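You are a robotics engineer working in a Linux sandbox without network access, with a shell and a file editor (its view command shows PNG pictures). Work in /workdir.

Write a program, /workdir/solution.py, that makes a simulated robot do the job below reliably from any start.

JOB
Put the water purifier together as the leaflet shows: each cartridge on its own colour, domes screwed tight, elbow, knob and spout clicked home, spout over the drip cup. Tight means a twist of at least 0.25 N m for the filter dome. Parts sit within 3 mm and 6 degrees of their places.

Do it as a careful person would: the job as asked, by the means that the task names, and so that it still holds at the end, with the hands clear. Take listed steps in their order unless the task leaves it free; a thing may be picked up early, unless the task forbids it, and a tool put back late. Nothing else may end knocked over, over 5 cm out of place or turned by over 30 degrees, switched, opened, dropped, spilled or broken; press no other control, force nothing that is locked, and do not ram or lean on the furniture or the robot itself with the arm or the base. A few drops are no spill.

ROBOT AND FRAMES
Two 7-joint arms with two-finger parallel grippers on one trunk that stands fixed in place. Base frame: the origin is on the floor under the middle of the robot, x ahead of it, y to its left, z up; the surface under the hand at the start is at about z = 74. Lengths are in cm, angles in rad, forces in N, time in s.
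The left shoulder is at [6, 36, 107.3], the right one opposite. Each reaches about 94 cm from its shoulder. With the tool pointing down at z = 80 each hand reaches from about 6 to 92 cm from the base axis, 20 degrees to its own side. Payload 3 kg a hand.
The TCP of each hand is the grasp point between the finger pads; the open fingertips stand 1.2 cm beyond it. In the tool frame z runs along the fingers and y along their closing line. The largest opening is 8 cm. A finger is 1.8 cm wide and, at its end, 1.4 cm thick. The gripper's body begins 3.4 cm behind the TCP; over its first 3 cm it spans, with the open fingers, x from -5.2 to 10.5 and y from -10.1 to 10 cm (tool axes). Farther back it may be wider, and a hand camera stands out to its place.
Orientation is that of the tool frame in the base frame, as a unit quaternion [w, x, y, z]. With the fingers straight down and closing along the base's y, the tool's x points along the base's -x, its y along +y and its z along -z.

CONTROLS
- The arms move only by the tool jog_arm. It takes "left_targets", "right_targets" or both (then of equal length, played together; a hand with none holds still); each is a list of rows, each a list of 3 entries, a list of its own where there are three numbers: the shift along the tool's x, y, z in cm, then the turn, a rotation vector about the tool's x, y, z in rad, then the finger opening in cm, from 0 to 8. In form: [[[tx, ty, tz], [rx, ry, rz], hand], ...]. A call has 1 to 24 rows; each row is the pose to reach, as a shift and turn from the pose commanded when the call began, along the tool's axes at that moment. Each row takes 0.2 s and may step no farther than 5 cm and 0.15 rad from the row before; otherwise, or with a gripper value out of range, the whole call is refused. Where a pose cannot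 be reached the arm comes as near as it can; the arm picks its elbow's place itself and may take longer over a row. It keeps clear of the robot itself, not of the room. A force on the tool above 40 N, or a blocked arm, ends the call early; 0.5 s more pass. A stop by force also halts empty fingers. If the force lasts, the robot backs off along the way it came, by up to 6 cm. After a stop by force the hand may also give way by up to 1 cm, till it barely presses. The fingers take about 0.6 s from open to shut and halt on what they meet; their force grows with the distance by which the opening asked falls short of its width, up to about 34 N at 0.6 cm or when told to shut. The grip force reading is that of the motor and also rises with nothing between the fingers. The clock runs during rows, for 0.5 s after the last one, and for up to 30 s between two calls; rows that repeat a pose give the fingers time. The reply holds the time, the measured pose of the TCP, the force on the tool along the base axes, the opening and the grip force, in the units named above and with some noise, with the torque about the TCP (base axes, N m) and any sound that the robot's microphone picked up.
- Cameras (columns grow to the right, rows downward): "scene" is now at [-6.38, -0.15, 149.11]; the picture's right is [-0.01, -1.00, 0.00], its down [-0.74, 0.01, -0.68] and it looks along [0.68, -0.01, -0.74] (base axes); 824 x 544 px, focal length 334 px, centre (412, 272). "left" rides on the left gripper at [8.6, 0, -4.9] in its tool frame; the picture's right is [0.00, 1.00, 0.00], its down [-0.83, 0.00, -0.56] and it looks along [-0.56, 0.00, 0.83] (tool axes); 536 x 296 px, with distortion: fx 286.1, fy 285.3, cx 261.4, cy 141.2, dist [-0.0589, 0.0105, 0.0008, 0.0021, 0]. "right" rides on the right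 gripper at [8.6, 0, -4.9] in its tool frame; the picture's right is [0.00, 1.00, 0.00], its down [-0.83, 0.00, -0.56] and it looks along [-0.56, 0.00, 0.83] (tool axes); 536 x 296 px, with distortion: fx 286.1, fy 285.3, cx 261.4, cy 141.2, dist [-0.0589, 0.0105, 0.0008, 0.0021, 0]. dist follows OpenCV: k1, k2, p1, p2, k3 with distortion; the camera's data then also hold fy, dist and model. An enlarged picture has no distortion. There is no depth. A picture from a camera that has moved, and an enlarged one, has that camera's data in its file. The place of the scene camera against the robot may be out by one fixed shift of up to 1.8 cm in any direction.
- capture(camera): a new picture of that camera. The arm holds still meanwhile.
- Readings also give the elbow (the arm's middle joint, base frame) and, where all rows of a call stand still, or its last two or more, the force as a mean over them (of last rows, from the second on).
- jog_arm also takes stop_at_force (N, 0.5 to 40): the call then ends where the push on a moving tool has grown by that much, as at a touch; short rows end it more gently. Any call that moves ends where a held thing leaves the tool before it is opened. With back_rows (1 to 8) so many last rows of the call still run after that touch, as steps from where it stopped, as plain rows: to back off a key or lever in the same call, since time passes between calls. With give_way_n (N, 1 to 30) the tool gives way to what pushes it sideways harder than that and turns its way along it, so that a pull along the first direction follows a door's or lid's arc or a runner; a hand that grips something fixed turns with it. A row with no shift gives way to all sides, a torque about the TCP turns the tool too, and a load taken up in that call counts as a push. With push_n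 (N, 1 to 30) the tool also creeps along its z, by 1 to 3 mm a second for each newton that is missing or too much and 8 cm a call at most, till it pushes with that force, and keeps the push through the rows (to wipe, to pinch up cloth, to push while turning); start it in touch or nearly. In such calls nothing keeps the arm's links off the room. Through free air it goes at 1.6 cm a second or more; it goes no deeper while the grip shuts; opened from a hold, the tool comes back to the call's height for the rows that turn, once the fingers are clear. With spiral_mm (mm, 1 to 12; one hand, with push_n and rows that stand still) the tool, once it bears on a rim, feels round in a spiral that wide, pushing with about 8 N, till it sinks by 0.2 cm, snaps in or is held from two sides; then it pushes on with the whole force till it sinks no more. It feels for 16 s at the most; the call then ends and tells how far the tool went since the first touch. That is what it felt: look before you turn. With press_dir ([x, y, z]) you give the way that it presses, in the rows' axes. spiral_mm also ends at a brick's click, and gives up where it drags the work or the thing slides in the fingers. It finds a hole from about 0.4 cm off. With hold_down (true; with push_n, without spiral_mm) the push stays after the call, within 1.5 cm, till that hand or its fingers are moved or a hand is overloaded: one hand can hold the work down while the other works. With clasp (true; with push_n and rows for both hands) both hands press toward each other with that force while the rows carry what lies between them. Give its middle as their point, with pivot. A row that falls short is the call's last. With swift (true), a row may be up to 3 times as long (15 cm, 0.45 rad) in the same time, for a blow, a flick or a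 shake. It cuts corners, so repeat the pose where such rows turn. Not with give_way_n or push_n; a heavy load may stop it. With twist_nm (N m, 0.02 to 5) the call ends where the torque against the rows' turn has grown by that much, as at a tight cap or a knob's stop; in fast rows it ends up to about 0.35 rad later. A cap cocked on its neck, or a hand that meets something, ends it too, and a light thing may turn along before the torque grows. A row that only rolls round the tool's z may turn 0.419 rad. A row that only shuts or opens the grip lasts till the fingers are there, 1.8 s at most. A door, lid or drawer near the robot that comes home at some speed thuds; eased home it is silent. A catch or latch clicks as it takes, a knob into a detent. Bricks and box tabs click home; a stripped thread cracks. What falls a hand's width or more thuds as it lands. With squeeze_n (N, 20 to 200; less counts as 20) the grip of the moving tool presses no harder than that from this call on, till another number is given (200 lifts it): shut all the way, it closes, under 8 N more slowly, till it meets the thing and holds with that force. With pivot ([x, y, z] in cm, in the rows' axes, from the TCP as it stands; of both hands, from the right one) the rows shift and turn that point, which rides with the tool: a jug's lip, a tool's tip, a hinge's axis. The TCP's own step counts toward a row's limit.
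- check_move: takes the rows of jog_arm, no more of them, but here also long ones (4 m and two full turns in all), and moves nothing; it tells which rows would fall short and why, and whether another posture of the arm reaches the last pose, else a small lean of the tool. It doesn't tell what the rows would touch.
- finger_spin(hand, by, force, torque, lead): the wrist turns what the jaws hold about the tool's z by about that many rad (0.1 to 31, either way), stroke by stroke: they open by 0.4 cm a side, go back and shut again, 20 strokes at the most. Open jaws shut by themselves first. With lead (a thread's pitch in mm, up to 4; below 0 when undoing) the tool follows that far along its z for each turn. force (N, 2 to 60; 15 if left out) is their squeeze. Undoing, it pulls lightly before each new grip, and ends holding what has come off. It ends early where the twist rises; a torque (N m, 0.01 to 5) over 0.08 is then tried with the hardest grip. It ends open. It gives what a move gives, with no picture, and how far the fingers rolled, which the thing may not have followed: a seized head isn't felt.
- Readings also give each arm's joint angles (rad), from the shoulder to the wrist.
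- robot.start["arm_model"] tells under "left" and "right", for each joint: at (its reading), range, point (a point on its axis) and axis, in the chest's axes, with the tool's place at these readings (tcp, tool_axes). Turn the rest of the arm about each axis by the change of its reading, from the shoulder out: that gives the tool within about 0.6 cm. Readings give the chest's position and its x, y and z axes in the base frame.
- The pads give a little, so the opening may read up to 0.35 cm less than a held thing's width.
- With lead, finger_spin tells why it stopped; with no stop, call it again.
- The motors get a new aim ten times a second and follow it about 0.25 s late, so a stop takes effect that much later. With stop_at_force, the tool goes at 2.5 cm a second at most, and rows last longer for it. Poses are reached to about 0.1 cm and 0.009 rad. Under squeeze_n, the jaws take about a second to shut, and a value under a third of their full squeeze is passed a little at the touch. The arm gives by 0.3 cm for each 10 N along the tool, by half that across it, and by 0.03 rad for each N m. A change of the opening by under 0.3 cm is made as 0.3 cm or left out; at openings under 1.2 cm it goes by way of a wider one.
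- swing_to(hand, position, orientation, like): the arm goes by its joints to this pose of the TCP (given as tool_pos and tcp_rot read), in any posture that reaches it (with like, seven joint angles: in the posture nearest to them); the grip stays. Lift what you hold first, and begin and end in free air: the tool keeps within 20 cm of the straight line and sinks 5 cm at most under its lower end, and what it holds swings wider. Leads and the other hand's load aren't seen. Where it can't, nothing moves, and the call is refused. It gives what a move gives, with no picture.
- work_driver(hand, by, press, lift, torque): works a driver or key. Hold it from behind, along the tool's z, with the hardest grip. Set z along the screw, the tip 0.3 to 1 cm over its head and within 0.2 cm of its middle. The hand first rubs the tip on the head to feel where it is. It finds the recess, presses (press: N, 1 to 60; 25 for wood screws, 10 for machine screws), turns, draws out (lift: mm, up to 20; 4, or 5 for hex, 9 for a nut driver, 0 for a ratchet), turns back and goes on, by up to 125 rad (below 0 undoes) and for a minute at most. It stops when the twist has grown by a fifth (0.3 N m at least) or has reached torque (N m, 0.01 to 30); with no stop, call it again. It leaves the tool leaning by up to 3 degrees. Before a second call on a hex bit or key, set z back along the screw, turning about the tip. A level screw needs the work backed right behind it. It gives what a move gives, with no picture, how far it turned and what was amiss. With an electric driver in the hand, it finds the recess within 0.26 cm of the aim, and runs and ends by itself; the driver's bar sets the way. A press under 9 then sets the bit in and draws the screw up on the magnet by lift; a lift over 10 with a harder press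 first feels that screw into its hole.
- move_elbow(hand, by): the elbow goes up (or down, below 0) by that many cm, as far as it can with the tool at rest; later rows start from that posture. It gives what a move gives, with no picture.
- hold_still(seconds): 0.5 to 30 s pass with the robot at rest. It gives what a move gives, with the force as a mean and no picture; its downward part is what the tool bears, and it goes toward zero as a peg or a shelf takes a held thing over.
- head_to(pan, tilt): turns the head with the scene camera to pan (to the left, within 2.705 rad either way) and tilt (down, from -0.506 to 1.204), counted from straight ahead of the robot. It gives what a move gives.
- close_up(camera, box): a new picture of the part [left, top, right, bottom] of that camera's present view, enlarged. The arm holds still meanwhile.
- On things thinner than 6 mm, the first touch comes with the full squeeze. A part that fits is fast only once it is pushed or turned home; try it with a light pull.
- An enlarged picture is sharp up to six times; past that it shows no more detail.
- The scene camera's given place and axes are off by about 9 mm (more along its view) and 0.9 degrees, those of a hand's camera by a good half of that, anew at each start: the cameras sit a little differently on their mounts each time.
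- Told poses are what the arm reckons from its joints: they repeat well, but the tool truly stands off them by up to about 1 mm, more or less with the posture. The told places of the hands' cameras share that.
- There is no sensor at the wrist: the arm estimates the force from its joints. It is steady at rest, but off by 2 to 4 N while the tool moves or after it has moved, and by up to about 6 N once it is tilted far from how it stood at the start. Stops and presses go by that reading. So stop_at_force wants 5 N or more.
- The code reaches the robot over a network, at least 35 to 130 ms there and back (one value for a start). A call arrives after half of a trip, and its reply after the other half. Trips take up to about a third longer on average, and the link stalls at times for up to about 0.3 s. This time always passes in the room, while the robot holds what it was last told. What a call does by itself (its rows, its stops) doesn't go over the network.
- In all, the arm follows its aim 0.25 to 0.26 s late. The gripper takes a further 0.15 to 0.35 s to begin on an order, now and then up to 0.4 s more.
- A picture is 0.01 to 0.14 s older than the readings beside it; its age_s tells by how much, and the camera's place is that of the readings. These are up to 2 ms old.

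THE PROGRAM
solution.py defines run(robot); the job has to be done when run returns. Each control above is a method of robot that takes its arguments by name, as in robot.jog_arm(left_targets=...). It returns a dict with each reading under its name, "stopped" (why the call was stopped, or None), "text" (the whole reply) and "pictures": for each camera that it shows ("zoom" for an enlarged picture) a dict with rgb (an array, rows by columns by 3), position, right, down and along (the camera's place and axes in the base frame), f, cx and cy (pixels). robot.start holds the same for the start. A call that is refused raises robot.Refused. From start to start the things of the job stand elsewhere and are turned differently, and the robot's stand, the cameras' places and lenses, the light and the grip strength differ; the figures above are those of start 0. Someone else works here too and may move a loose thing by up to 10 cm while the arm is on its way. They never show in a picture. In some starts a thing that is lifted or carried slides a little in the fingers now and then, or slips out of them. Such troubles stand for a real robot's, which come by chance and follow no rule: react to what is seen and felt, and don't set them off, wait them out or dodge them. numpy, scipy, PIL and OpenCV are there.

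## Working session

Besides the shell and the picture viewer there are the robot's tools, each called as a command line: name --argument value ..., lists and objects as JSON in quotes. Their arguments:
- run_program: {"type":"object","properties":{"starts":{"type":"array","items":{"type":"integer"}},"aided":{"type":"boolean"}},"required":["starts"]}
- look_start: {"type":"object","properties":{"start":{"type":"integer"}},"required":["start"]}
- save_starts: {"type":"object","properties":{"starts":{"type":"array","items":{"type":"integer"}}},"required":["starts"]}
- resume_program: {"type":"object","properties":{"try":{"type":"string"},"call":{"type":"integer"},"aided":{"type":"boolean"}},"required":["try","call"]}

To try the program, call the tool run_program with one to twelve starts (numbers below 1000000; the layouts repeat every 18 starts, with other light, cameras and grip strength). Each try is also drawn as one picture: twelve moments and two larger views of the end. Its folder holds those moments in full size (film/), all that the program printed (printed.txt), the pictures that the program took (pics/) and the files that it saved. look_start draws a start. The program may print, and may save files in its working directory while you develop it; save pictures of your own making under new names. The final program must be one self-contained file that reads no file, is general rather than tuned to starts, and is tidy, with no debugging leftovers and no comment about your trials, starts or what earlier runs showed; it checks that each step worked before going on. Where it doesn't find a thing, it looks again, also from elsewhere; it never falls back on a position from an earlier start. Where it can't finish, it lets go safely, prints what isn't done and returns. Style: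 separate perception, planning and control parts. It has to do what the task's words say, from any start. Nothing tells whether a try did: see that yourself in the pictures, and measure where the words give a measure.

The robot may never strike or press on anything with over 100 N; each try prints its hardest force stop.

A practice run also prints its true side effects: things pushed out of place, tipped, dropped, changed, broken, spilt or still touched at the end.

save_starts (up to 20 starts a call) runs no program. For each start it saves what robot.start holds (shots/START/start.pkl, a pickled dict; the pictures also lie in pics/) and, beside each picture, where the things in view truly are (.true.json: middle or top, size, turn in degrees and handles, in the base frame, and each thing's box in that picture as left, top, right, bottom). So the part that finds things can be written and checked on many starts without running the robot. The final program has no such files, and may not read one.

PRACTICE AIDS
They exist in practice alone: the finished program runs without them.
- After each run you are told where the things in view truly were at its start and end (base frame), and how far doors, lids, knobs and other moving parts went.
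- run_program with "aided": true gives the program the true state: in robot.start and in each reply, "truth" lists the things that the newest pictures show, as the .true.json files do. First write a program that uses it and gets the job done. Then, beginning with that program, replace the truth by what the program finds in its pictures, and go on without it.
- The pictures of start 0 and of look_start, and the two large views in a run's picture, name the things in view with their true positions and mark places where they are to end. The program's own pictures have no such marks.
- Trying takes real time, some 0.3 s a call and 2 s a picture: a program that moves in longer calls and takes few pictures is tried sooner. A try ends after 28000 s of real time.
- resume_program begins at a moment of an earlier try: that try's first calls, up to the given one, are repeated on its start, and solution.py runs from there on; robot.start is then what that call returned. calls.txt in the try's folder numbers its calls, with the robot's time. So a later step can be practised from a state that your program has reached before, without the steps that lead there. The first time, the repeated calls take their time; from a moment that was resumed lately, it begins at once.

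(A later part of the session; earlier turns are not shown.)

```bash
cd /workdir; cat src/d_view.py src/e_fit.py
```

```text
# ======================================================================================
# Perception: pictures
# ======================================================================================

DEPTH_STEP = 4          # pixels to a cell of a view's depth map
DECK_TONE = (0.72, -0.58, 0.13)
EDGE_WAYS = 8           # directions that edges are sorted into


def tones_of(rgb):
    """Brightness, warmth and greenness of colours; light and exposure only shift them."""
    red, green, blue = np.moveaxis(np.log(np.asarray(rgb, np.float32) + 6), -1, 0)
    return np.stack([(red + green + blue) / 3, red - blue, green - 0.7 * red - 0.3 * blue], -1)


class Camera:
    """What has been learnt about one camera: how it sits on its mount and how it tints the table."""

    def __init__(self, shift=0.5, tilt=0.01):
        self.mount_error, self.mount_spread = np.eye(4), np.repeat([shift, tilt], 3)
        self.calibrated = False
        self.table_tone = None


class View:
    """One picture, with its camera's pose and the robot's body as it stood then."""

    def __init__(self, picture, camera, body=()):
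        self.camera = camera
        self.rgb = np.asarray(picture["rgb"])
        self.height, self.width = self.rgb.shape[:2]
        self.f, self.middle = picture["f"], np.array([picture["cx"], picture["cy"]]) - 0.5
        axes = np.column_stack([picture["right"], picture["down"], picture["along"]])
        self.told = pose(picture["position"], turn(turn_vector(axes)))
        smooth = cv2.GaussianBlur(self.rgb.astype(np.float32), (0, 0), 0.9)
        self.contrast = np.log(smooth + 0.25 * smooth.mean() + 4)
        self.tones = tones_of(smooth)
        self.depth = np.full((self.height // DEPTH_STEP + 1, self.width // DEPTH_STEP + 1), np.inf, np.float32)
        self.edge_maps, self.layers = {}, {}
        self.table_tone = self.gauged_tone()
        self.body_depth = self.depth.copy()
        self.body_depth, self.layers = self.cover(body).depth.copy(), {}

    def gauged_tone(self):
        """The tone that the table has at this picture's exposure."""
        tones, known = self.tones[::6, ::6].reshape(-1, 3), self.camera.table_tone
        if known is None:
            return None
        for offset, least in (((0, 0, 0), 0.03), (DECK_TONE, 0.05)):
            alike = np.all(np.abs(tones - known - offset)[:, 1:] < (0.16, 0.03), 1)
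            if alike.mean() > least:
                return np.float32([np.median(tones[alike, 0]) - offset[0], *known[1:]])
        return np.float32([tones[:, 0].mean() - 0.2, *known[1:]])

    def learn_table_tone(self, points):
        """Takes the commonest tone at the points for the table's."""
        tones, seen = self.tones_at(points)
        tones = tones[seen][spread_over(600, seen.sum())]
        alike = np.all(np.abs(tones[:, None] - tones) < (0.4, 0.12, 0.025), -1)
        self.table_tone = self.camera.table_tone = np.median(tones[alike[alike.sum(1).argmax()]], 0)

    @property
    def frame(self):
        return self.told @ self.camera.mount_error

    @property
    def eye(self):
        return self.frame[:3, 3]

    def scale_at(self, point):
        """Pixels to the centimetre."""
        return self.f / max(apply(inverse(self.frame), point)[2], 1.0)

    def project(self, points):
        """Pixels and depths of points."""
        local = apply(inverse(self.frame), points)
        depth = np.maximum(local[..., 2], 1e-3)
        return local[..., :2] / depth[..., None] * self.f + self.middle, depth

    def cells(self, pixels, depth, slack=0.7):
        """Rows and columns of pixels, and whether a point at that depth shows there."""
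        column, row = (np.clip(pixels[..., i] + 0.5, 0, top - 1).astype(np.int32)
                       for i, top in enumerate((self.width, self.height)))
        inside = (column > 1) & (column < self.width - 2) & (row > 1) & (row < self.height - 2) & (depth > 1)
        return row, column, inside & (depth < self.depth[row // DEPTH_STEP, column // DEPTH_STEP] + slack)

    def shows(self, points):
        return self.cells(*self.project(points))[2]

    def tones_at(self, points):
        """The tones where the points lie in the picture, and which of the points show."""
        row, column, seen = self.cells(*self.project(points))
        return self.tones[row, column], seen

    def edge_map(self, reach):
        """For each direction and pixel, how clear an edge runs that way within so many pixels."""
        reach = int(np.clip(2 ** np.round(np.log2(max(reach, 1))), 1, 16))
        if reach not in self.edge_maps:
            across, down = (cv2.Sobel(self.contrast, cv2.CV_32F, *order, scale=1 / 8) for order in ((1, 0), (0, 1)))
            xx, xy, yy = (np.einsum("ijk,ijk->ij", a, b) for a, b in ((across, across), (across, down), (down, down)))
            strength, angle = np.sqrt(np.hypot(xx - yy, 2 * xy)), np.arctan2(2 * xy, xx - yy)
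            crest = strength >= 0.8 * cv2.dilate(strength, np.ones((3, 3), np.uint8))
            clear = ramp(strength, 0.02, 0.07) * crest * 255
            disc = cv2.getStructuringElement(cv2.MORPH_ELLIPSE, (2 * (reach // 2) + 1,) * 2)
            maps = []
            for way in np.arange(EDGE_WAYS) * 2 * np.pi / EDGE_WAYS:
                along = (clear * ramp(-np.cos(angle - way), 0.45, 0.85)).astype(np.uint8)
                near = cv2.dilate(along, disc)
                maps.append(cv2.addWeighted(cv2.blur(near, (reach // 2 * 2 + 1,) * 2), 0.7,
                                            cv2.blur(cv2.dilate(near, disc, iterations=2), (3, 3)), 0.3, 0))
            self.edge_maps[reach] = np.stack(maps)
        return self.edge_maps[reach]

    def layer(self, solid):
        """The window of the depth map that a solid covers, and its depths there."""
        local = inverse(solid.frame) @ self.frame
        key = np.round(np.r_[local[:3].ravel(), solid.half], 3).tobytes()
        if key not in self.layers:
            axes = 2 if solid.half[2] else 3
            half = solid.half + solid.radius * (np.arange(3) < axes)
            pixels, depth = self.project(apply(solid.frame, half * np.array(list(itertools.product((-1, 1), repeat=3)))))
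            limit = self.depth.shape[::-1]
            low, high = (np.clip(ends, 0, limit).astype(int)
                         for ends in (pixels.min(0) / DEPTH_STEP - 1, pixels.max(0) / DEPTH_STEP + 2))
            high = high if depth.max() > 0.01 else low
            u, v = np.meshgrid(*((np.arange(low[i], high[i]) * DEPTH_STEP + 1.5 - self.middle[i]) / self.f for i in (0, 1)))
            eye, rays = local[:3, 3], np.stack([u, v, np.ones_like(u)], -1) @ local[:3, :3].T + 1e-9
            first, second = (-half - eye) / rays, (half - eye) / rays
            enter, leave = np.minimum(first, second).max(-1), np.maximum(first, second).min(-1)
            if solid.radius:
                a, b = np.sum(rays[..., :axes] ** 2, -1), rays[..., :axes] @ eye[:axes]
                root = np.sqrt(np.maximum(b * b - a * (eye[:axes] @ eye[:axes] - solid.radius ** 2), 0))
                enter, leave = np.maximum(enter, (-b - root) / a), np.minimum(leave, (-b + root) / a)
            self.layers[key] = (np.s_[low[1]:high[1], low[0]:high[0]],
                                np.where((enter < leave) & (enter > 0), enter, np.inf).astype(np.float32))
        return self.layers[key]

    def cover(self, solids=(), claimed=()):
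        """From now on the robot and the solids hide what lies behind them, and claimed solids all that overlaps them."""
        self.depth[:] = self.body_depth
        for solid in solids:
            window, depths = self.layer(solid)
            np.minimum(self.depth[window], depths, out=self.depth[window])
        for solid in claimed:
            window, depths = self.layer(solid)
            self.depth[window][np.isfinite(depths)] = 0
        return self


def stitched(whole, tiles):
    """Enlarged pictures of one view joined into one, each brought to the exposure of the whole."""
    zoom = tiles[0]["f"] / whole["f"]
    corners = np.array([[-tile["cx"], -tile["cy"]] for tile in tiles])
    origin = corners.min(0)
    width, height = (corners.max(0) - origin).astype(int) + tiles[0]["rgb"].shape[1::-1]

    def warped(picture, scale, border):
        shift = -origin - scale * np.array([picture["cx"], picture["cy"]]) + (scale - 1) / 2
        matrix = np.column_stack([np.eye(2) * scale, shift])
        return cv2.warpAffine(np.asarray(picture["rgb"]), matrix, (width, height), borderMode=border)

    joined = warped(whole, zoom, cv2.BORDER_REPLICATE)
    reference = joined.copy()
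    for tile, corner in zip(tiles, corners):
        left, top = np.ceil(corner - origin).astype(int) + 2
        window = np.s_[top:top + tile["rgb"].shape[0] - 5, left:left + tile["rgb"].shape[1] - 5]
        part = warped(tile, tile["f"] / tiles[0]["f"], cv2.BORDER_REPLICATE)[window]
        gain = np.median((reference[window][::5, ::5].sum(-1) + 1.0) / (part[::5, ::5].sum(-1) + 1.0))
        joined[window] = cv2.convertScaleAbs(part, alpha=gain)
    return dict(tiles[0], rgb=joined, cx=-origin[0], cy=-origin[1])
# ======================================================================================
# Perception: matching shapes to pictures
# ======================================================================================

# Lowest and highest brightness, warmth and greenness of each colour, counted from the table's.
TONE_RANGES = {
    "white": ((0.25, -0.6, 0.06), (3.0, -0.1, 0.2)),
    "black": ((-5.0, -0.7, 0.04), (-0.42, 0.15, 0.2)),
    "orange": ((-2.0, 0.5, -0.22), (1.0, 3.0, 0.04)),
    "blue": ((-2.0, -4.0, 0.08), (0.7, -0.9, 1.0)),
    "red": ((-2.0, 0.3, -1.0), (0.7, 2.0, -0.26)),
    "deck": ((0.3, -0.8, 0.08), (1.2, -0.48, 0.2)),
    "wood": ((-0.1, 0.0, 0.055), (0.7, 0.6, 0.13)),
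    "metal": ((-2.0, -0.6, 0.08), (2.0, 0.3, 0.3)),
    "glass": ((-0.6, -0.65, 0.06), (0.5, -0.15, 0.25)),
    "felt": ((-0.2, -0.35, 0.06), (0.6, 0.05, 0.15)),
    "table": ((-0.9, -0.2, -0.05), (0.35, 0.3, 0.025)),
}
TONE_LOW, TONE_HIGH = (np.array([TONE_RANGES[colour][end] for colour in COLOURS], np.float32) for end in (0, 1))
TONE_SLACK = np.array([0.25, 0.12, 0.035], np.float32)

Match = namedtuple("Match", "pose score share")       # share: how much of the shape was in sight
Sightings = namedtuple("Sightings", "view points planes weights")
RANDOM = np.random.default_rng(0)


def likeness(view, tones, colours):
    """How well tones from the view fit colours (given by their numbers), from 0 to 1."""
    tones = tones - view.table_tone
    outside = np.maximum(TONE_LOW[colours] - tones, tones - TONE_HIGH[colours]) / TONE_SLACK
    return np.clip(1 - np.maximum(np.maximum(outside[..., 0], outside[..., 1]), outside[..., 2]), 0, 1)


def evidence(shape, poses, view, tolerance):
    """For each pose the support by edges, skin and halo, and the share of each that is in sight."""
    template, poses = shape.as_seen(poses, view.eye)
    local = (inverse(view.frame) @ poses).astype(np.float32)
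    points = local[:, :3, :3] @ template.points + local[:, :3, 3:]
    tangents = local[:, :3, :3] @ template.tangents
    depth = np.maximum(points[:, 2], 1e-3)
    flat = points[:, :2] / depth[:, None]
    row, column, seen = view.cells(np.moveaxis(flat, 1, 2) * np.float32(view.f) + view.middle.astype(np.float32), depth)
    run = tangents[:, :2] - flat[:, :, :EDGE_COUNT] * tangents[:, 2:]
    way = np.round(np.arctan2(run[:, 1], run[:, 0]) * (EDGE_WAYS / np.pi)).astype(np.int32) % EDGE_WAYS
    edges = view.edge_map(tolerance * view.f / np.median(local[:, 2, 3].clip(5)))
    support = np.empty(seen.shape, np.float32)
    support[:, :EDGE_COUNT] = edges[way, row[:, :EDGE_COUNT], column[:, :EDGE_COUNT]] / np.float32(255)
    support[:, EDGE_COUNT:] = likeness(view, view.tones[row[:, EDGE_COUNT:], column[:, EDGE_COUNT:]], template.colours)
    support[:, -HALO_COUNT:] = 1 - support[:, -HALO_COUNT:]
    starts, counts = (0, EDGE_COUNT, EDGE_COUNT + SKIN_COUNT), (EDGE_COUNT, SKIN_COUNT, HALO_COUNT)
    return np.stack([np.add.reduceat(values, starts, 1, np.float32) / counts for values in (support * seen, seen)])


def scores(shape, poses, views, tolerance):
    """How well each pose fits the views (0 to 1), and how much of the shape the best view has in sight."""
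    total, share = np.zeros((2, len(poses), 3)), np.zeros(len(poses))
    for view, start in itertools.product(views, range(0, len(poses), 2000)):
        some = np.s_[start:start + 2000]
        found = evidence(shape, poses[some], view, tolerance)
        total[:, some] += found
        share[some] = np.maximum(share[some], found[1, :, 0])
    doubt = 0.08 * len(views) + 0.3 * (1 - share[:, None])
    edges, skin, halo = ((total[0] + doubt * (0.25, 0.4, 0.7)) / (total[1] + doubt)).T
    return edges * (0.15 + 0.85 * skin) * (0.6 + 0.4 * halo), share


def distinct(shape, poses, values, count, apart):
    """The best poses that differ from each other by that much at some point of the shape."""
    probes = shape.centre + shape.size * np.array([EZ, -EZ] + ([] if shape.is_round else [EX]))
    order = np.argsort(-values)
    marks, chosen = apply(poses[order], probes), []
    while len(order) and len(chosen) < count:
        chosen.append(order[0])
        keep = norm(marks - marks[0]).max(1) > apart
        order, marks = order[keep], marks[keep]
    return poses[chosen]


def climb(shape, poses, views, spread, tolerances, crowd=100):
    """Improves each pose by sampling round it; the spread gives shifts and turns along the base's axes."""
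    spread = np.asarray(spread, float)
    centres = apply(poses, shape.centre)[:, None]
    mean, sigma = np.zeros((len(poses), 1, 6)), np.tile(spread, (len(poses), 1, 1))
    rows, best = np.arange(len(poses))[:, None], np.zeros((len(poses), 1, 6))
    for tolerance in tolerances:
        steps = np.concatenate([best, mean, mean + sigma * RANDOM.normal(size=(len(poses), crowd, 6))], 1)
        tried = nudged(poses[:, None], steps, centres)
        values = scores(shape, tried.reshape(-1, 4, 4), views, tolerance)[0]
        values = values.reshape(steps.shape[:2]) * (1 - 0.004 * np.sum((steps / (spread + 1e-9)) ** 2, -1))
        order = np.argsort(-values, 1)
        elite = steps[rows, order[:, :crowd // 10]]
        best, mean = elite[:, :1], elite.mean(1, keepdims=True)
        sigma = 0.75 * elite.std(1, keepdims=True) + 0.2 * sigma
    return tried[rows[:, 0], order[:, 0]]


def sightings(shape, frame, view, reach):
    """Finds the shape's edges in the view, within reach of where the pose puts them."""
    edges = shape.outline(apply(inverse(frame), view.eye))
    edges = edges[(edges[:, 6] > 0) & view.shows(apply(frame, edges[:, :3]))]
    if len(edges) < 6:
        return Sightings(view, np.zeros((0, 3)), np.zeros((0, 3)), np.zeros(0))
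    pixels, depth = view.project(apply(frame, edges[:, :3]))
    along = unit(view.project(apply(frame, edges[:, :3] + 0.01 * edges[:, 3:6]))[0] - pixels)
    across, scale = along[:, ::-1] * (1, -1), view.f / np.median(depth)
    span = max(2.0, reach * scale)
    offsets, profile = np.arange(-span - 1, span + 1.01, 0.5), 0
    for shift in (-2, -1, 0, 1, 2):
        grid = (pixels[:, None] + offsets[:, None] * across[:, None] + shift * along[:, None]).astype(np.float32)
        profile += cv2.remap(view.contrast, grid[..., 0], grid[..., 1], cv2.INTER_LINEAR, None, cv2.BORDER_REPLICATE)
    slope = norm(profile[:, 2:] - profile[:, :-2]) / 5
    before, crest, after = slope[:, :-2], slope[:, 1:-1], slope[:, 2:]
    merit = np.sqrt(crest) * np.exp(-(offsets[2:-2] / span) ** 2) * ((crest >= after) & (crest > before))
    pick = np.arange(len(edges)), merit.argmax(1)
    fine = 0.25 * (before - after)[pick] / np.minimum((before - 2 * crest + after)[pick], -1e-9)
    found = pixels + (offsets[2:-2][pick[1]] + np.clip(fine, -0.5, 0.5))[:, None] * across
    planes = unit(np.cross(np.column_stack([(found - view.middle) / view.f, np.ones(len(found))]),
                           np.column_stack([along, np.zeros(len(found))])))
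    weights = ramp(crest[pick], 0.012, 0.05) * (merit[pick] > 0)
    return Sightings(view, edges[:, :3], planes, weights / (0.02 + 0.6 / scale) ** 2 * min(1, 50 / len(edges)))


def misses(frame, seen):
    """By how many cm the shape's edges miss the edges that were seen."""
    return np.sum(apply(inverse(seen.view.frame) @ frame, seen.points) * seen.planes, -1)


def offset_of(frame, reference, centre):
    """The shift of the centre and the turn that lead from the reference to the pose."""
    return np.r_[apply(frame, centre) - apply(reference, centre), turn_vector(frame[:3, :3] @ reference[:3, :3].T)]


def adjust(shape, frame, all_seen, prior, spread, tolerance, camera=None):
    """The pose that best explains the sightings; with a camera, its mount's error is found as well."""
    stiffness = 1 / np.maximum(np.r_[spread, camera.mount_spread if camera else np.zeros(6)], 1e-5) ** 2
    for softness in (3, 2, 1, 1):
        centre = apply(frame, shape.centre)
        drift = offset_of(camera.mount_error, np.eye(4), np.zeros(3)) if camera else np.zeros(6)
        normal, pull = np.diag(stiffness), -stiffness * np.r_[offset_of(frame, prior, shape.centre), drift]
        for seen in all_seen:
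            points, planes = apply(frame, seen.points), seen.planes @ seen.view.frame[:3, :3].T
            told_points, told_planes = (vectors @ seen.view.told[:3, :3] for vectors in (points - seen.view.eye, planes))
            mine = seen.view.camera is camera
            rows = np.hstack([planes, np.cross(points - centre, planes),
                              -told_planes * mine, -np.cross(told_points, told_planes) * mine])
            miss = misses(frame, seen)
            weights = seen.weights / (1 + (miss / (softness * max(tolerance, 0.7 / seen.view.scale_at(centre)))) ** 2) ** 2
            normal, pull = normal + rows.T @ (rows * weights[:, None]), pull - rows.T @ (weights * miss)
        step = np.linalg.solve(normal, pull)
        frame = nudged(frame, step[:6], centre)
        if camera:
            camera.mount_error = nudged(camera.mount_error, step[6:])
    return frame


def refine(shape, frame, views, spread, prior=None, reaches=(0.25, 0.15, 0.08, 0.06), camera=None):
    """Fits the pose finely to the edges in the views; it may stray from the prior by about the spread."""
    prior = frame if prior is None else prior
    for reach in reaches:
        all_seen = [sightings(shape, frame, view, reach) for view in views]
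        frame = adjust(shape, frame, all_seen, prior, spread, reach / 3, camera)
    return frame


def judged(shape, frame, views, tolerance=0.1):
    score, share = scores(shape, frame[None], views, tolerance)
    return Match(frame, float(score[0]), float(share[0]))


def best_fit(shape, guesses, views, spread, count=4):
    """The best match that grows from the best few of the guesses, which may be off by the spread."""
    coarse = max(1.2 * spread[0], 0.15)
    values = scores(shape, guesses, views, coarse)[0]
    tolerances = np.geomspace(coarse, 0.12, 5 if coarse < 0.6 else 7)
    starts = climb(shape, distinct(shape, guesses, values, count, 0.6 + 0.1 * shape.size), views, spread, tolerances)
    values = scores(shape, starts, views, 0.12)[0]
    fits = [refine(shape, start, views, 1.5 * np.asarray(spread)) for start in starts[values >= 0.8 * values.max()]]
    return max((judged(shape, frame, views) for frame in fits), key=lambda match: match.score)
```

```bash
cd /workdir; cat src/f_arm.py src/g_world.py
```

```text
# ======================================================================================
# The arms: kinematics, and the balls that wrap them
# ======================================================================================

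CAMERA_MOUNT = pose((8.6, 0, -4.9), np.array([(0, 1, 0), (-0.8265, 0, -0.563), (-0.563, 0, 0.8265)]).T)
EASY_POSTURE = np.array([0, 0.1, 0, 2.1, 0, 1.0, -0.8])
JOINT_WEIGHTS = np.array([1.0, 1.0, 1.0, 0.8, 0.5, 0.5, 0.35])

# Balls in the tool's frame as x, y, z and radius: the gripper's body, its block, the camera and the wrist.
HAND_BALLS = np.array([(0, y, -5.6, 2.25) for y in np.linspace(-8.3, 8.3, 11)]
                      + [(0, y, -7.6, 3.2) for y in np.linspace(-7.3, 7.3, 7)]
                      + [(-4.2, y, z, 1.25) for y in (-0.8, 0.8) for z in (-5.9, -7.6)]
                      + [(8.76, 0, -5.15, 1.9), (6.5, 0, -7.0, 1.3), (4.5, 0, -8.5, 1.6), (0, 0, -13, 4.8)]
                      + [(0, y, -12.6, 2.6) for y in (-6.5, 6.5)])
# Balls of one finger, with y counted from its pad.
FINGER_BALLS = np.array([(x, y, 0.9, 0.33) for x in (-0.6, 0, 0.6) for y in (0.33, 1.05)]
                        + [(x, 0.72, 0.0, 0.72) for x in (-0.25, 0.25)]
                        + [(0, 1.0, -1.1, 1.0), (0, 1.45, -2.3, 1.25)])


def gripper_balls(opening):
    """The balls of both fingers and of the hand, in the tool's frame."""
    finger = FINGER_BALLS + (0, opening / 2, 0, 0)
    return np.vstack([finger, finger * (1, -1, 1, 1), HAND_BALLS])


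def finger_solids(tool, opening):
    """The fingers as the hand's own camera sees them."""
    solids = []
    for side in (tool, tool @ spin(np.pi)):
        pad = side @ pose((0, opening / 2, 0))
        solids += [cuboid((-0.95, 0, -0.8), (0.95, 1.45, 1.25), pad), cuboid((-1.1, 0.3, -3.4), (1.1, 2.4, -0.8), pad)]
    return solids


def pose_errors(wanted, actual):
    """Shifts in m and turns in rad from the actual poses to the wanted ones."""
    twist = wanted[..., :3, :3] @ np.swapaxes(actual[..., :3, :3], -1, -2)
    sine = (twist - np.swapaxes(twist, -1, -2))[..., (2, 0, 1), (1, 2, 0)] / 2
    angle = np.arctan2(norm(sine), (np.trace(twist, axis1=-2, axis2=-1) - 1) / 2)
    return np.concatenate([(wanted - actual)[..., :3, 3] / 100, unit(sine) * angle[..., None]], -1)


class Arm:
    """One arm's kinematics. Postures are seven joint angles, or stacks of them."""

    def __init__(self, model, chest, inward):
        self.at, self.limits = np.array(model["at"]), np.array(model["range"]).T
        self.points, self.axes = apply(chest, model["point"]), unit(model["axis"]) @ chest[:3, :3].T
        self.tool_at = chest @ pose(model["tcp"], turn(turn_vector(np.transpose(model["tool_axes"]))))
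        self.screws = np.zeros((7, 4, 4))
        self.screws[:, :3, :3] = np.cross(np.eye(3), self.axes[:, None])
        self.screws[:, :3, 3] = np.cross(self.points, self.axes)
        self.shoulder = self.points[0]
        self.column = [cylinder(8.0, -34, 6, pose(self.shoulder)), cylinder(11.0, -34, -26, pose(self.shoulder))]
        self.links, self.balls = self.wrapping(inward)

    def wrapping(self, inward):
        """The balls round the arm at the model's posture, and the link that carries each."""
        shoulder, _, upper, elbow, wrist, _, flange = self.points
        back = unit((elbow - wrist) @ self.axes[4] * self.axes[4])
        panel, up = self.axes[5] * np.sign(self.axes[5] @ inward), -self.tool_at[:3, 2]
        balls = [(0, shoulder + side * self.axes[1], 6.3) for side in (-7, 7)]
        balls += [(1, shoulder + share * (upper - shoulder), 6.3) for share in (0.4, 0.6, 0.8)]
        balls += [(2, elbow + side * self.axes[3], 6.3) for side in (-5.5, 0, 5.5)]
        balls += [(4, wrist + far * back + side * panel, radius) for far, side, radius in
                  ((32, 0, 6.3), (26, 0, 6.0), (21, 2, 6.0), (16, 6, 4.8), (11, 8.5, 4.3), (6, 9, 4.3), (0, 8, 5.4))]
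        balls += [(5, wrist, 5.4), (5, flange + 14.2 * up, 5.2), (5, flange + 9 * up, 5.2)]
        return np.array([link for link, _, _ in balls]), np.array([(*centre, radius) for _, centre, radius in balls])

    def motions(self, postures):
        """How each link has moved from the model's posture."""
        angles = (postures - self.at)[..., None, None]
        motions = np.eye(4) + np.sin(angles) * self.screws + (1 - np.cos(angles)) * (self.screws @ self.screws)
        for joint in range(1, 7):
            motions[..., joint, :, :] = motions[..., joint - 1, :, :] @ motions[..., joint, :, :]
        return motions

    def tool(self, postures):
        return self.motions(postures)[..., 6, :, :] @ self.tool_at

    def ball_centres(self, postures):
        motions = self.motions(postures)[..., self.links, :3, :]
        return (motions[..., :3] @ self.balls[:, :3, None])[..., 0] + motions[..., 3]

    def body(self, posture, opening=None):
        """The arm as solids; given the opening, with its gripper."""
        balls = [ball(*pair) for pair in zip(self.ball_centres(posture), self.balls[:, 3])]
        if opening is not None:
            balls += carried(self.tool(posture), [ball(row[:3], row[3]) for row in gripper_balls(opening)])
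        return balls + self.column

    def freedom(self, postures):
        """How far the nearest joint is from its limit, or the arm from being stretched."""
        return np.minimum(np.minimum(postures - self.limits[0], self.limits[1] - postures).min(-1), postures[..., 3] - 0.5)

    def solve(self, tools, postures, rounds=25):
        """Moves the postures by least steps to the tool's poses, as the robot does; tells which get there."""
        postures = np.array(postures, float)
        for _ in range(rounds + 1):
            motions = self.motions(postures)
            actual = motions[..., 6, :, :] @ self.tool_at
            errors = pose_errors(tools, actual)
            if _ == rounds or np.abs(errors).max() < 1e-4:
                break
            axes = (motions[..., :3, :3] @ self.axes[..., None])[..., 0]
            points = (motions[..., :3, :3] @ self.points[..., None])[..., 0] + motions[..., :3, 3]
            rates = np.concatenate([np.cross(axes, actual[..., None, :3, 3] - points) / 100, axes], -1)
            step = (rates @ np.linalg.solve(np.swapaxes(rates, -1, -2) @ rates + 1e-4 * np.eye(6), errors[..., None]))[..., 0]
            step /= np.maximum(np.abs(step).max(-1, keepdims=True) / 0.35, 1)
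            postures = np.clip(postures + step, *self.limits)
        return postures, norm(errors) < 2e-3

    def follow(self, tools, posture):
        """The postures that the arm takes as its tool passes through the poses, and whether it gets to all of them."""
        postures, arrives = [], True
        for tool in tools:
            posture, there = self.solve(tool, posture, 5)
            postures.append(posture)
            arrives = arrives & there
        return np.array(postures), arrives

    def postures_for(self, tools, swivels=(0.0, -0.8, 0.8)):
        """For each swivel of the elbow and each pose a posture, and whether it reaches the pose."""
        seeds = np.tile(EASY_POSTURE, (len(swivels), len(tools), 1))
        reach, swivel = tools[:, :3, 3] - 20 * tools[:, :3, 2] - self.shoulder, np.array(swivels)[:, None]
        seeds[..., 0] = np.sign(self.axes[0, 2]) * np.arctan2(reach[:, 1], reach[:, 0]) + swivel
        seeds[..., 2] = -swivel * np.sign(self.axes[0] @ self.axes[2])
        twist = np.swapaxes(self.tool(seeds)[..., :3, :3], -1, -2) @ tools[:, :3, :3]
        roll = np.arctan2(twist[..., 1, 0] - twist[..., 0, 1], twist[..., 0, 0] + twist[..., 1, 1])
        seeds[..., 6] += roll * np.sign(self.axes[6] @ self.tool_at[:3, 2])
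        return self.solve(tools, np.clip(seeds, self.limits[0] + 0.2, self.limits[1] - 0.2))
# ======================================================================================
# Perception: what is known of the table and the things on it
# ======================================================================================

SURE, LIKELY = 0.55, 0.36      # scores of a match


class Thing:
    """A part or a fixture at its pose."""

    def __init__(self, kind, frame):
        self.kind, self.pose = kind, frame
        self.home = None           # once it is fitted: its pose on the base

    @property
    def solids(self):
        return carried(self.pose, self.kind.shape.solids)

    @property
    def centre(self):
        return apply(self.pose, self.kind.shape.centre)


def flat_grid(low, high, step, z=0.0):
    x, y = np.meshgrid(*(np.arange(low[i], high[i] + 1e-6, step) for i in (0, 1)), indexing="ij")
    return np.stack([x, y, np.full_like(x, z)], -1)


class World:
    def __init__(self):
        self.things = []
        self.table, self.table_bounds = pose((0, 0, TABLE_Z)), np.array([(20.0, -85.0), (115.0, 70.0)])
        self.walls, self.clutter = [], []

    def all_of(self, *kinds):
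        return [thing for thing in self.things if thing.kind in kinds]

    def the(self, kind):
        return next(iter(self.all_of(kind)), None)

    @property
    def parts(self):
        return self.all_of(*KIT)

    def missing(self):
        """The kinds of the kit, as often as a part of that kind is still to be found."""
        return [kind for index, kind in enumerate(KIT) if KIT[:index + 1].count(kind) > len(self.all_of(kind))]

    def solids(self, *without):
        return [solid for thing in self.things if thing not in without for solid in thing.solids]

    def obstacles(self, *without):
        """All that the robot has to keep clear of, but the table top."""
        return self.solids(*without) + self.walls + self.clutter

    def table_top(self):
        return cuboid((self.table_bounds[0, 0] - 3, -200, -30), (200, 200, 0), self.table)

    def ceiling(self, *without):
        """The height of the tallest part."""
        tops = [apply(thing.pose, thing.kind.shape.hull)[:, 2].max() for thing in self.parts if thing not in without]
        return max(tops + [TABLE_Z + DOME_HEIGHT])

    def holes(self):
        return [thing.pose @ hole for kind, holes in ((BOARD, BOARD_HOLES), (BLOCK, BLOCK_HOLES))
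                for thing in self.all_of(kind) for hole in holes]

    def table_points(self, step, margin=0.0):
        grid = flat_grid(self.table_bounds[0] + margin, self.table_bounds[1] - margin, step)
        return apply(self.table, grid.reshape(-1, 3))

    def top_points(self, step):
        """Points on the fixtures' tops and just round them."""
        tops = [apply(thing.pose, flat_grid(low - 1.2, high + 1.2, step, high[2]).reshape(-1, 3))
                for thing in self.all_of(BASE, BOARD, BLOCK) for low, high in thing.kind.shape.boxes]
        return np.vstack(tops + [np.zeros((0, 3))])

    def overlap(self, kind, frames, *without):
        """How deep the inside of a part at these poses reaches into the known things."""
        inside = [solid.frame[:3, 3] for solid in kind.shape.solids if solid.frame[2, 3] > 0]
        points = apply(frames, kind.shape.hull if kind is RING else np.array(inside))
        others = [thing for thing in self.things if thing not in without and thing.kind is not RING]
        depths = [-distances(solid, points).min(-1) for thing in others for solid in thing.solids]
        return np.max(depths + [np.zeros(frames.shape[:-2])], 0)


def colour_mask(view, colours):
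    """How much each cell of the view's depth map looks like one of the colours."""
    tones = view.tones[1::2, 1::2]
    return np.max([likeness(view, tones, colour) for colour in colours], 0)


def rough_guesses(kind, view, spots, step, count=1500):
    """The rest poses on the spots at which the view has most of the kind's colours."""
    shape = kind.shape
    scale = view.scale_at(spots.mean(0)) / 2
    mask = colour_mask(view, set(shape.skin[:, 3].astype(int)))
    mask = cv2.dilate(mask, np.ones((int(0.8 * step * scale) + 1,) * 2, np.uint8))
    amount = cv2.blur(mask, (int(1.5 * shape.size * scale) + 1,) * 2)
    probes, found = shape.skin[spread_over(12, len(shape.skin)), :3], []
    for rest in kind.rests:
        row, column, _ = view.cells(*view.project(spots + apply(rest, shape.centre)))
        near = spots[amount[row // 2 - 1, column // 2 - 1] > 0.08]
        for frame in kind.headings(rest, min(0.3, 1.6 * step / shape.size)) @ rest:
            row, column, seen = view.cells(*view.project(near[:, None] + apply(frame, probes)))
            values = np.where(seen, mask[row // 2 - 1, column // 2 - 1], 0.4).mean(1) * (seen.mean(1) > 0.3)
            found.append((values[values > 0.5], near[values > 0.5], frame))
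    values = np.concatenate([values for values, _, _ in found])
    frames = np.concatenate([pose(places) @ frame for _, places, frame in found])
    best = np.argsort(-values - 0.15 * RANDOM.random(len(values)))
    return frames[best[:8 * count]]


def fixture_spread(kind):
    step = 0.08 * kind.shape.size
    return np.array([0.6 * step, 0.6 * step, 0.03, 0, 0, 0.07])


def find_fixture(world, kind, view):
    """Looks for the base, the leaflet or a piece of wood, and enters it."""
    view.cover(claimed=[solid for thing in world.things if thing.kind not in KIT for solid in thing.solids])
    spots, base = world.table_points(max(0.08 * kind.shape.size, 0.6)), world.the(BASE)
    if base is not None:
        spots = spots[norm(spots - base.centre) < 45]
    guesses = rough_guesses(kind, view, spots, 0.08 * kind.shape.size)
    if kind is LEAFLET:
        guesses = guesses[guesses[:, 0, 2] < -0.5]
    if len(guesses):
        match = best_fit(kind.shape, guesses, [view], fixture_spread(kind), count=6)
        print(f"   {kind.name} {match.score:.2f} {match.share:.2f}")  # DEV
        if match.score > 0.3:
            world.things.append(Thing(kind, match.pose))
    return world.the(kind)


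def find_table(world, view):
    """Fits the table's outline. Walls are taken to stand along its edges, but for the front one."""
    grid = flat_grid((5, -110), (135, 90), 0.5, TABLE_Z).reshape(-1, 3)
    tones, seen = view.cover(claimed=world.solids()).tones_at(grid)
    worth = np.where(seen, likeness(view, tones, COLOURS.index("table")) - 0.4, -0.02)

    def outline(heading):
        places = grid[:, :2] @ turn(heading * EZ)[:2, :2]
        bounds, total = np.array([(45.0, -15.0), (75.0, 25.0)]), 0
        for axis in (0, 1, 0, 1):
            within = (places[:, 1 - axis] > bounds[0, 1 - axis]) & (places[:, 1 - axis] < bounds[1, 1 - axis])
            sums = np.cumsum(np.bincount(((places[within, axis] + 200) * 4).astype(int), worth[within], 1600))
            last = np.argmax(sums - np.minimum.accumulate(sums))
            first = np.argmin(sums[:last + 1])
            bounds[:, axis], total = np.array([first + 1, last + 1]) / 4 - 200, sums[last] - sums[first]
        return total, heading, bounds

    heading = max(outline(heading)[:2] for heading in np.arange(-0.6, 0.6, 0.04))[1]
    _, heading, bounds = max((outline(heading + change) for change in np.arange(-0.04, 0.04, 0.004)), key=lambda o: o[0])
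    world.table, world.table_bounds = pose((0, 0, TABLE_Z)) @ spin(heading), bounds
    (_, right), (back, left) = bounds
    world.walls = [cuboid((-100, right - 30, -30), (back + 30, right, 150), world.table),
                   cuboid((back, right - 30, -30), (back + 30, left + 100, 150), world.table)]


def resting_fit(kind, guesses, views, count=4):
    """The best match near the rest poses; the part is taken to lean on something only if that fits much better."""
    sway = min(0.2, 0.6 / kind.shape.size)
    flat = best_fit(kind.shape, guesses, views, (0.3, 0.3, 0.02, 0.1 * sway, 0.1 * sway, 0.12), count)
    if flat.score < 0.2:
        return flat
    leaning = best_fit(kind.shape, flat.pose[None], views, (0.25, 0.25, 0.2, sway, sway, 0.1))
    return leaning if leaning.score > 1.12 * flat.score else flat


def find_parts(world, view, kinds=None):
    """Looks for the parts that are missing, the clearest first, and enters them."""
    step, base = 0.5, world.the(BASE)
    spots = np.vstack([world.table_points(step, -1.0), world.top_points(step)])
    spots = spots[(norm(spots - base.centre) < 70) & (np.abs(view.project(spots)[0] - (view.width / 2, view.height / 2))
                                                      < (0.6 * view.width, 0.7 * view.height)).all(1)]
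    if not len(spots):
        return
    guesses = {}
    for least in (SURE, (SURE + LIKELY) / 2, LIKELY):
        for kind in world.missing():
            view.cover(world.solids(*world.parts) + world.walls,
                       [solid for part in world.parts if part.kind is not RING for solid in part.solids])
            if kind not in guesses:
                frames = [rough_guesses(kind, view, spots, step)]
                frames += [hole @ kind.headings(tilted(90), 0.12) for hole in world.holes() * kind.plug]
                frames = np.concatenate(frames)
                values = scores(kind.shape, frames, [view], 0.4)[0] if len(frames) else np.zeros(0)
                guesses[kind] = frames[np.argsort(-values)[:1500]]
            frames = guesses[kind][world.overlap(kind, guesses[kind]) < 0.3]
            for other in world.all_of(kind):
                frames = frames[norm(apply(frames, kind.shape.centre) - other.centre) > 2.0]
            if len(frames):
                match = resting_fit(kind, frames, [view], 6)
                print(f"   {kind.name} {match.score:.2f} {match.share:.2f}", apply(match.pose, kind.shape.centre).round(1))  # DEV
                if match.score > least and match.share > 0.4 and world.overlap(kind, match.pose) < 0.5:
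                    world.things.append(Thing(kind, match.pose))


def find_clutter(world, view):
    """Wraps in boxes what else lies on the table."""
    step = 1.0
    grid = flat_grid(world.table_bounds[0] + 2, world.table_bounds[1] + (-2, 30), step)
    tones, seen = view.cover(claimed=world.solids()).tones_at(apply(world.table, grid))
    foreign = (seen & (likeness(view, tones, COLOURS.index("table")) < 0.3)).astype(np.uint8)
    foreign = cv2.morphologyEx(cv2.morphologyEx(foreign, cv2.MORPH_CLOSE, np.ones((3, 3), np.uint8)),
                               cv2.MORPH_OPEN, np.ones((6, 6), np.uint8))
    count, labels = cv2.connectedComponents(foreign)
    world.clutter = []
    for label in range(1, count):
        points = grid[labels == label]
        height = 5.0 if len(points) * step ** 2 < 1000 else 28.0
        for front in np.arange(points[:, 0].min(), points[:, 0].max(), 10):
            strip = points[(points[:, 0] >= front) & (points[:, 0] <= front + 10)]
            world.clutter.append(cuboid(strip.min(0) - (1, 1, 0), strip.max(0) + (0, 0, height), world.table))
```

```bash
cd /workdir; cat exp/dev.py exp/data.py exp/v6.py exp/v8.py exp/ex.py; cat solution.py
```

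```text
"""loads src/*.py into one namespace"""
import glob,pickle,os,sys,time
for _f in sorted(glob.glob('/workdir/src/*.py')):
    exec(compile(open(_f).read(),_f,'exec'),globals())
np.set_printoptions(precision=3,suppress=True,linewidth=170)
sys.path.insert(0,'/workdir/exp')
from sheet import sheet
def rundir(n): return sorted(glob.glob(f'/workdir/runs/{int(n):03d}_*'))[-1]
def pics_of(n): return pickle.load(open(rundir(n)+'/pics.pkl','rb'))
from dev import *
def dataset(n):
    "layout n (0..17): scene picture, tiles, hand pictures, truth list"
    d=glob.glob(f'/workdir/runs/01[34]_start{n+18}')[0]; P=pickle.load(open(d+'/pics.pkl','rb')); T={}
    import json
    al=[t for p in P for t in (p['truth'] or [])]
    for c in ['scene','left','right']: al+=json.load(open(f'/workdir/shots/{n}/pics/000_{c}.true.json'))['things']
    for t in al:
        if not any(k[0]==t['name'] and norm(np.subtract(k[1],t['centre']))<1.5 for k in T): T[(t['name'],tuple(t['centre']))]=t
    return P[0],[p for p in P if p['tag']=='tile'],{p['cam']:p for p in P if p['tag']=='hand'},list(T.values())
def shrink(p,k):
    m=cv2.resize(p['rgb'],None,fx=k,fy=k,interpolation=cv2.INTER_AREA); return dict(p,rgb=m,f=p['f']*k,cx=p['cx']*k,cy=p['cy']*k)
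def draw(view,items,k=1,box=None,col=(0,255,0)):
    m=np.clip(view.rgb.astype(float)*200/np.percentile(view.rgb,98),0,255).astype(np.uint8); o=np.zeros(2)
    if box is not None:
        x0,y0,x1,y1=[int(max(0,b)) for b in box]; m=m[y0:y1,x0:x1]; o=np.array([x0,y0])
    m=cv2.resize(m,None,fx=k,fy=k,interpolation=cv2.INTER_CUBIC)
    for sh,T in items:
        e=sh.outline(apply(inverse(T),view.eye)); uv,d=view.project(apply(T,e[:,:3]))
        for u in uv[(d>1)&(np.abs(uv)<9000).all(1)]: cv2.circle(m,tuple(np.round(((u-o+.5)*k-.5)*4).astype(int)),3,col,-1,cv2.LINE_AA,2)
    return m
_S=pickle.load(open('/workdir/shots/0/start.pkl','rb'))
ARMS={h:Arm(_S['arm_model'][h],pose((0,0,107.3)),EY*(-1 if h=='left' else 1)) for h in HANDS}
def body_of(p,cam):
    out=[]
    for h in HANDS:
        if h==cam: out+=finger_solids(p['tool'][h],p['width'][h])
        elif 'q' in p: out+=ARMS[h].body(p['q'][h],p['width'][h])
    return out
"survey on the dataset"
from data import *
import io,contextlib
NAME={'sediment cartridge':'white cartridge','carbon cartridge':'black cartridge','mineral cartridge':'orange cartridge','cartridge stopper':'stopper','curved spout':'spout'}
def survey(n,verbose=False):
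    w,tiles,hands,truth=dataset(n); B=[t for t in truth if t['name']=='purifier base'][0]; TB=pose(B['centre'][:2]+[74])@spin(np.radians(B['yaw']))
    log=io.StringIO(); t0=time.time()
    with contextlib.redirect_stdout(sys.stdout if verbose else log):
        cam=Camera(1.2,.02); W=World(); v0=View(w,cam,body_of(w,'scene')); v0.learn_table_tone(flat_grid((40,-35),(85,35),1,74).reshape(-1,3))
        b=find_fixture(W,BASE,v0); m=stitched(w,tiles); v=View(shrink(m,1300/m['f']),cam,body_of(w,'scene'))
        M=best_fit(BASE.shape,b.pose[None],[v],[.4,.4,.5,.01,.01,.02],count=1); e=norm(b.pose[:3,3]-TB[:3,3])
        adjust(BASE.shape,TB,[sightings(BASE.shape,M.pose,v,.1)],TB,np.zeros(6),3,cam); b.pose=refine(BASE.shape,TB,[v],[.02,.02,0,0,0,.005],camera=cam)
        v0=View(w,cam,body_of(w,'scene')); find_fixture(W,LEAFLET,v0); find_table(W,v0); find_fixture(W,BOARD,v); find_fixture(W,BLOCK,v); t1=time.time()
        find_parts(W,v); find_clutter(W,v0)
    t2=time.time(); bad=[]
    for t in truth:
        nm=NAME.get(t['name'],t['name']); c=[x for x in W.things if x.kind.name==nm or nm.endswith(x.kind.name)]
        d=min([norm((x.centre-t['centre'])[:2]) for x in c]+[99])
        if d>.6: bad.append((nm,round(d,1)))
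    sc=[float(l.split()[-2]) for l in log.getvalue().split('\n')[:4] if l]
    print(n,'t %.0f+%.0f'%(t1-t0,t2-t1),'base %.1f'%e,sc,'tab %.1f'%np.degrees(turn_vector(W.table[:3,:3])[2]),W.table_bounds.ravel(),'missing',[k.name for k in W.missing()],bad)
    return W,v,v0,log.getvalue()
if __name__=='__main__':
    ns=eval(sys.argv[1]); ims=[]; out={}
    for n in ns:
        W,v,v0,log=survey(n,len(ns)==1); open(f'/tmp/log{n}.txt','w').write(log)
        uv=v.project(apply(W.the(BASE).pose,[(-50,-26,0),(38,-26,0),(-50,22,8),(38,22,8)]))[0]
        ims.append(draw(v,[(t.kind.shape,t.pose) for t in W.things],1,[*uv.min(0),*uv.max(0)]))
        pickle.dump(dict(things=[(t.kind.name,t.pose) for t in W.things],table=W.table,bounds=W.table_bounds,walls=[tuple(s) for s in W.walls],clutter=[tuple(s) for s in W.clutter]),open(f'/workdir/exp/world{n}.pkl','wb'))
    sheet(ims,sys.argv[2] if len(sys.argv)>2 else '/workdir/pics/s.png',min(2,len(ims)),980 if len(ims)>1 else 1500,440 if len(ims)>1 else 700,list(ns))
from v6 import *
W,v,v0,log=survey(int(sys.argv[1])); ims=[]
ims.append(draw(v0,[(t.kind.shape,t.pose) for t in W.all_of(LEAFLET)],3,[250,40,500,240]))
for t in W.things:
    if t.kind is LEAFLET: continue
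    c=v.project(t.centre)[0]; r=t.kind.shape.size*v.scale_at(t.centre)*1.15; k=165/r
    m=draw(v,[(t.kind.shape,t.pose)],k,[*(c-r),*(c+r)]); v.cover(W.solids(t))
    e=evidence(t.kind.shape,t.pose[None],v,.1); cv2.putText(m,str((e[0,0]/e[1,0]).round(2)),(5,320),0,.6,(255,255,0),1); ims.append(m)
sheet(ims,'/workdir/pics/s.png',6,330,330)
import sys,os,time,pickle
from kin import *
np.set_printoptions(precision=3,suppress=True,linewidth=150)
CAM=pose(np.array([[0,1,0],[-0.8265,0,-0.563],[-0.563,0,0.8265]]).T,[8.6,0,-4.9])
def look(P,az,el,dist,roll=0):
    "tool pose whose camera sees P from azimuth az (deg, 0 = camera on robot side looking +x), elevation el"
    az,el=np.radians([az,el]); a=np.array([np.cos(az)*np.cos(el),np.sin(az)*np.cos(el),-np.sin(el)])
    r=np.array([-np.sin(az),np.cos(az),0]); d=np.cross(a,r)
    C=pose(np.array([r,d,a]).T@rv([0,0,np.radians(roll)]),np.array(P)-dist*a)
    return C@np.linalg.inv(CAM)
class X:
    def __init__(s,robot):
        s.robot=robot; s.r=robot.start; s.pics=[]
        m=s.r.get('arm_model') or pickle.load(open('/workdir/shots/0/start.pkl','rb'))['arm_model']
        s.A={h:Arm(m[h],np.array([0,0,107.3])) for h in('left','right')}
        s.cmd={h:tcp(s.r,h) for h in s.A}; s.w={h:min(8,s.r[h+'_width']) for h in s.A}; s.truth={}
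    def q(s,h): return np.array(s.r[h+'_joint angles'])
    def T(s,h): return tcp(s.r,h)
    def solve(s,h,T):
        rng=np.random.default_rng(0); best=None
        for k in range(12):
            q0=np.array([0,0,0,2.2,0,1,0.])+(rng.normal(size=7)*[.4,.3,.4,.2,.8,.4,1.2] if k else 0)
            q=s.A[h].ik(T,np.clip(q0,*s.A[h].lim.T))
            if q is not None:
                c=np.sum((q-[0,0,0,2.2,0,1,0])**2*[2,1,2,.5,.5,.3,.2])
                if best is None or c<best[0]: best=(c,q)
        return None if best is None else best[1]
    def swing(s,h,T):
        q=s.solve(h,T)
        if q is None: print('no ik'); return None
        try: s.r=s.robot.swing_to(hand=h,position=[float(x) for x in T[:3,3]],orientation=R2quat(T[:3,:3]),like=[float(x) for x in q])
        except s.robot.Refused as e: print('refused',e); return None
        s.cmd[h]=T
        if s.r['stopped']: print('STOP',s.r['stopped']); s.cmd[h]=s.T(h)
        return s.r
    def jog(s,h,T=None,w=None,step=4,hold=0,say=False,**kw):
        if T is None: T=s.cmd[h]
        if w is not None: s.w[h]=w
        D=np.linalg.inv(s.cmd[h])@T; v=Rot.from_matrix(D[:3,:3]).as_rotvec()
        n=min(24-hold,int(max(np.linalg.norm(D[:3,3])/step,np.linalg.norm(v)/.14))+1)
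        rows=[[list(D[:3,3]*min(1,(i+1)/n)),list(v*min(1,(i+1)/n)),s.w[h]] for i in range(n+hold)]
        c=s.r['clock']; s.r=s.robot.jog_arm(**{h+'_targets':rows},**kw)
        s.cmd[h]=s.T(h) if s.r['stopped'] or 'push_n' in kw else T
        if say or s.r['stopped']: s.say(h,s.r['clock']-c)
        return s.r
    def rel(s,h,d,**kw): return s.jog(h,pose(None,d)@s.cmd[h],**kw)
    def say(s,h,dt=0):
        r=s.r; print('  ',h,'dt %.1f'%dt,r[h+'_tool_pos'],'F',r[h+'_ft_force'],'M',r[h+'_moment'],'w',r[h+'_width'],r[h+'_gripper_force'],'|',r['text'].split('head pan, tilt')[-1].split('\n',1)[1:] )
    def shot(s,h,P=None,span=None,tag=''):
        if P is None: r=s.robot.capture(camera=h); p=r['pictures'][h]
        else:
            if h=='scene': c=s.scene; C=pose(np.array([c['right'],c['down'],c['along']]).T,c['position']); f,cx,cy,asp=c['f'],c['cx'],c['cy'],824/544
            else: C=s.T(h)@CAM; f,cx,cy,asp=286,261,141,536/296
            x=np.linalg.inv(C)@np.r_[P,1]; u,v=x[:2]/x[2]*f+[cx,cy]; b=span/2/x[2]*f
            W,H=(824,544) if h=='scene' else (536,296); r=s.robot.close_up(camera=h,box=[max(0,int(u-b*asp)),max(0,int(v-b)),min(W,int(u+b*asp)),min(H,int(v+b))]); p=r['pictures']['zoom']
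        if h=='scene' and P is None: s.scene=p
        p.update(cam=h,tag=tag,tool={k:s.T(k) for k in s.A},q={k:s.q(k) for k in s.A},width={k:s.r[k+'_width'] for k in s.A},truth=r.get('truth')); s.pics.append(p); return p
    def save(s): pickle.dump(s.pics,open('pics.pkl','wb'))
    def near(s,h,Ts):
        "the pose of the list with the nearest posture"
        best=None; rng=np.random.default_rng(0)
        for T in Ts:
            for k in range(4):
                q=s.A[h].ik(T,np.clip(s.q(h)+(k>0)*rng.normal(size=7)*[.3,.3,.3,.2,.8,.4,2],*s.A[h].lim.T),40)
                if q is None: continue
                c=np.sum((q-s.q(h))**2*[2,2,2,1,.5,.5,.1])+np.sum(np.maximum(0,.3-np.minimum(q-s.A[h].lim[:,0],s.A[h].lim[:,1]-q)))*10
                if best is None or c<best[0]: best=(c,q,T)
        return best[1:]
    def path(s,h,q1,step=.7):
        q0=s.q(h); n=int(np.abs(q1-q0).max()/step)+1; c=s.r['clock']
        for i in range(n):
            q=q0+(q1-q0)*(i+1)/n; T=s.A[h].fk(q)
            try: s.r=s.robot.swing_to(hand=h,position=[float(x) for x in T[:3,3]],orientation=R2quat(T[:3,:3]),like=[float(x) for x in q])
            except s.robot.Refused as e: print('refused',i,n,e); continue
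            s.cmd[h]=T
            if s.r['stopped']: print('STOP',s.r['stopped']); s.cmd[h]=s.T(h); return
        print('   path',n,'dt %.1f'%(s.r['clock']-c),'dq',np.abs(s.q(h)-q1).max().round(3),s.q(h))
    def go(s,h,Ts):
        q,T=s.near(h,Ts); s.path(h,q); s.jog(h,T); return T
import sys; sys.path.insert(0,'/workdir/exp')
from ex import *
def run(robot):
    t0=time.time(); x=X(robot)
    for h,y in(('left',36),('right',-36)):
        T=x.cmd[h].copy(); d=T[:2,3]-[6,y]; T[:2,3]=[6,y]+42*unit(d); T[2,3]=122; x.jog(h,T)
    t1=time.time(); p=x.shot('scene'); C=pose(np.array([p['right'],p['down'],p['along']]).T,p['position'])
    B=[t for t in (p['truth'] or [])+robot.start['truth'] if t['name']=='purifier base'][0]; F=pose(rv([0,0,np.radians(B['yaw'])]),B['centre'][:2]+[74])
    W=np.array([np.linalg.inv(C)@F@[a,b,c,1] for a in(-55,42) for b in(-33,30) for c in(0,8)]); uv=W[:,:2]/W[:,2:3]*p['f']+[p['cx'],p['cy']]
    lo,hi=np.maximum(uv.min(0),0),np.minimum(uv.max(0),[824,544]); s=np.array([165,109]); n=np.ceil((hi-lo-15)/(s-15)).astype(int)
    for v in np.linspace(lo[1],hi[1]-s[1],n[1]):
        for u in np.linspace(lo[0],hi[0]-s[0],n[0]):
            r=robot.close_up(camera='scene',box=[int(u),int(v),int(u)+165,int(v)+109]); z=r['pictures']['zoom']; z.update(cam='scene',tag='tile',truth=r.get('truth'),q=p['q'],tool=p['tool'],width=p['width']); x.pics.append(z)
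    for h in('left','right'):
        r=robot.close_up(camera=h,box=[0,0,536,296]); z=r['pictures']['zoom']; z.update(cam=h,tag='hand',truth=r.get('truth'),q=p['q'],tool=p['tool'],width=p['width']); x.pics.append(z)
    x.pics[0]['start']={k:v for k,v in robot.start.items() if k!='pictures'}
    x.save(); print('t %.0f'%(t0%1000),'move %.1f'%(t1-t0),x.r['clock'],'pics %.1f'%(time.time()-t1),n)
```

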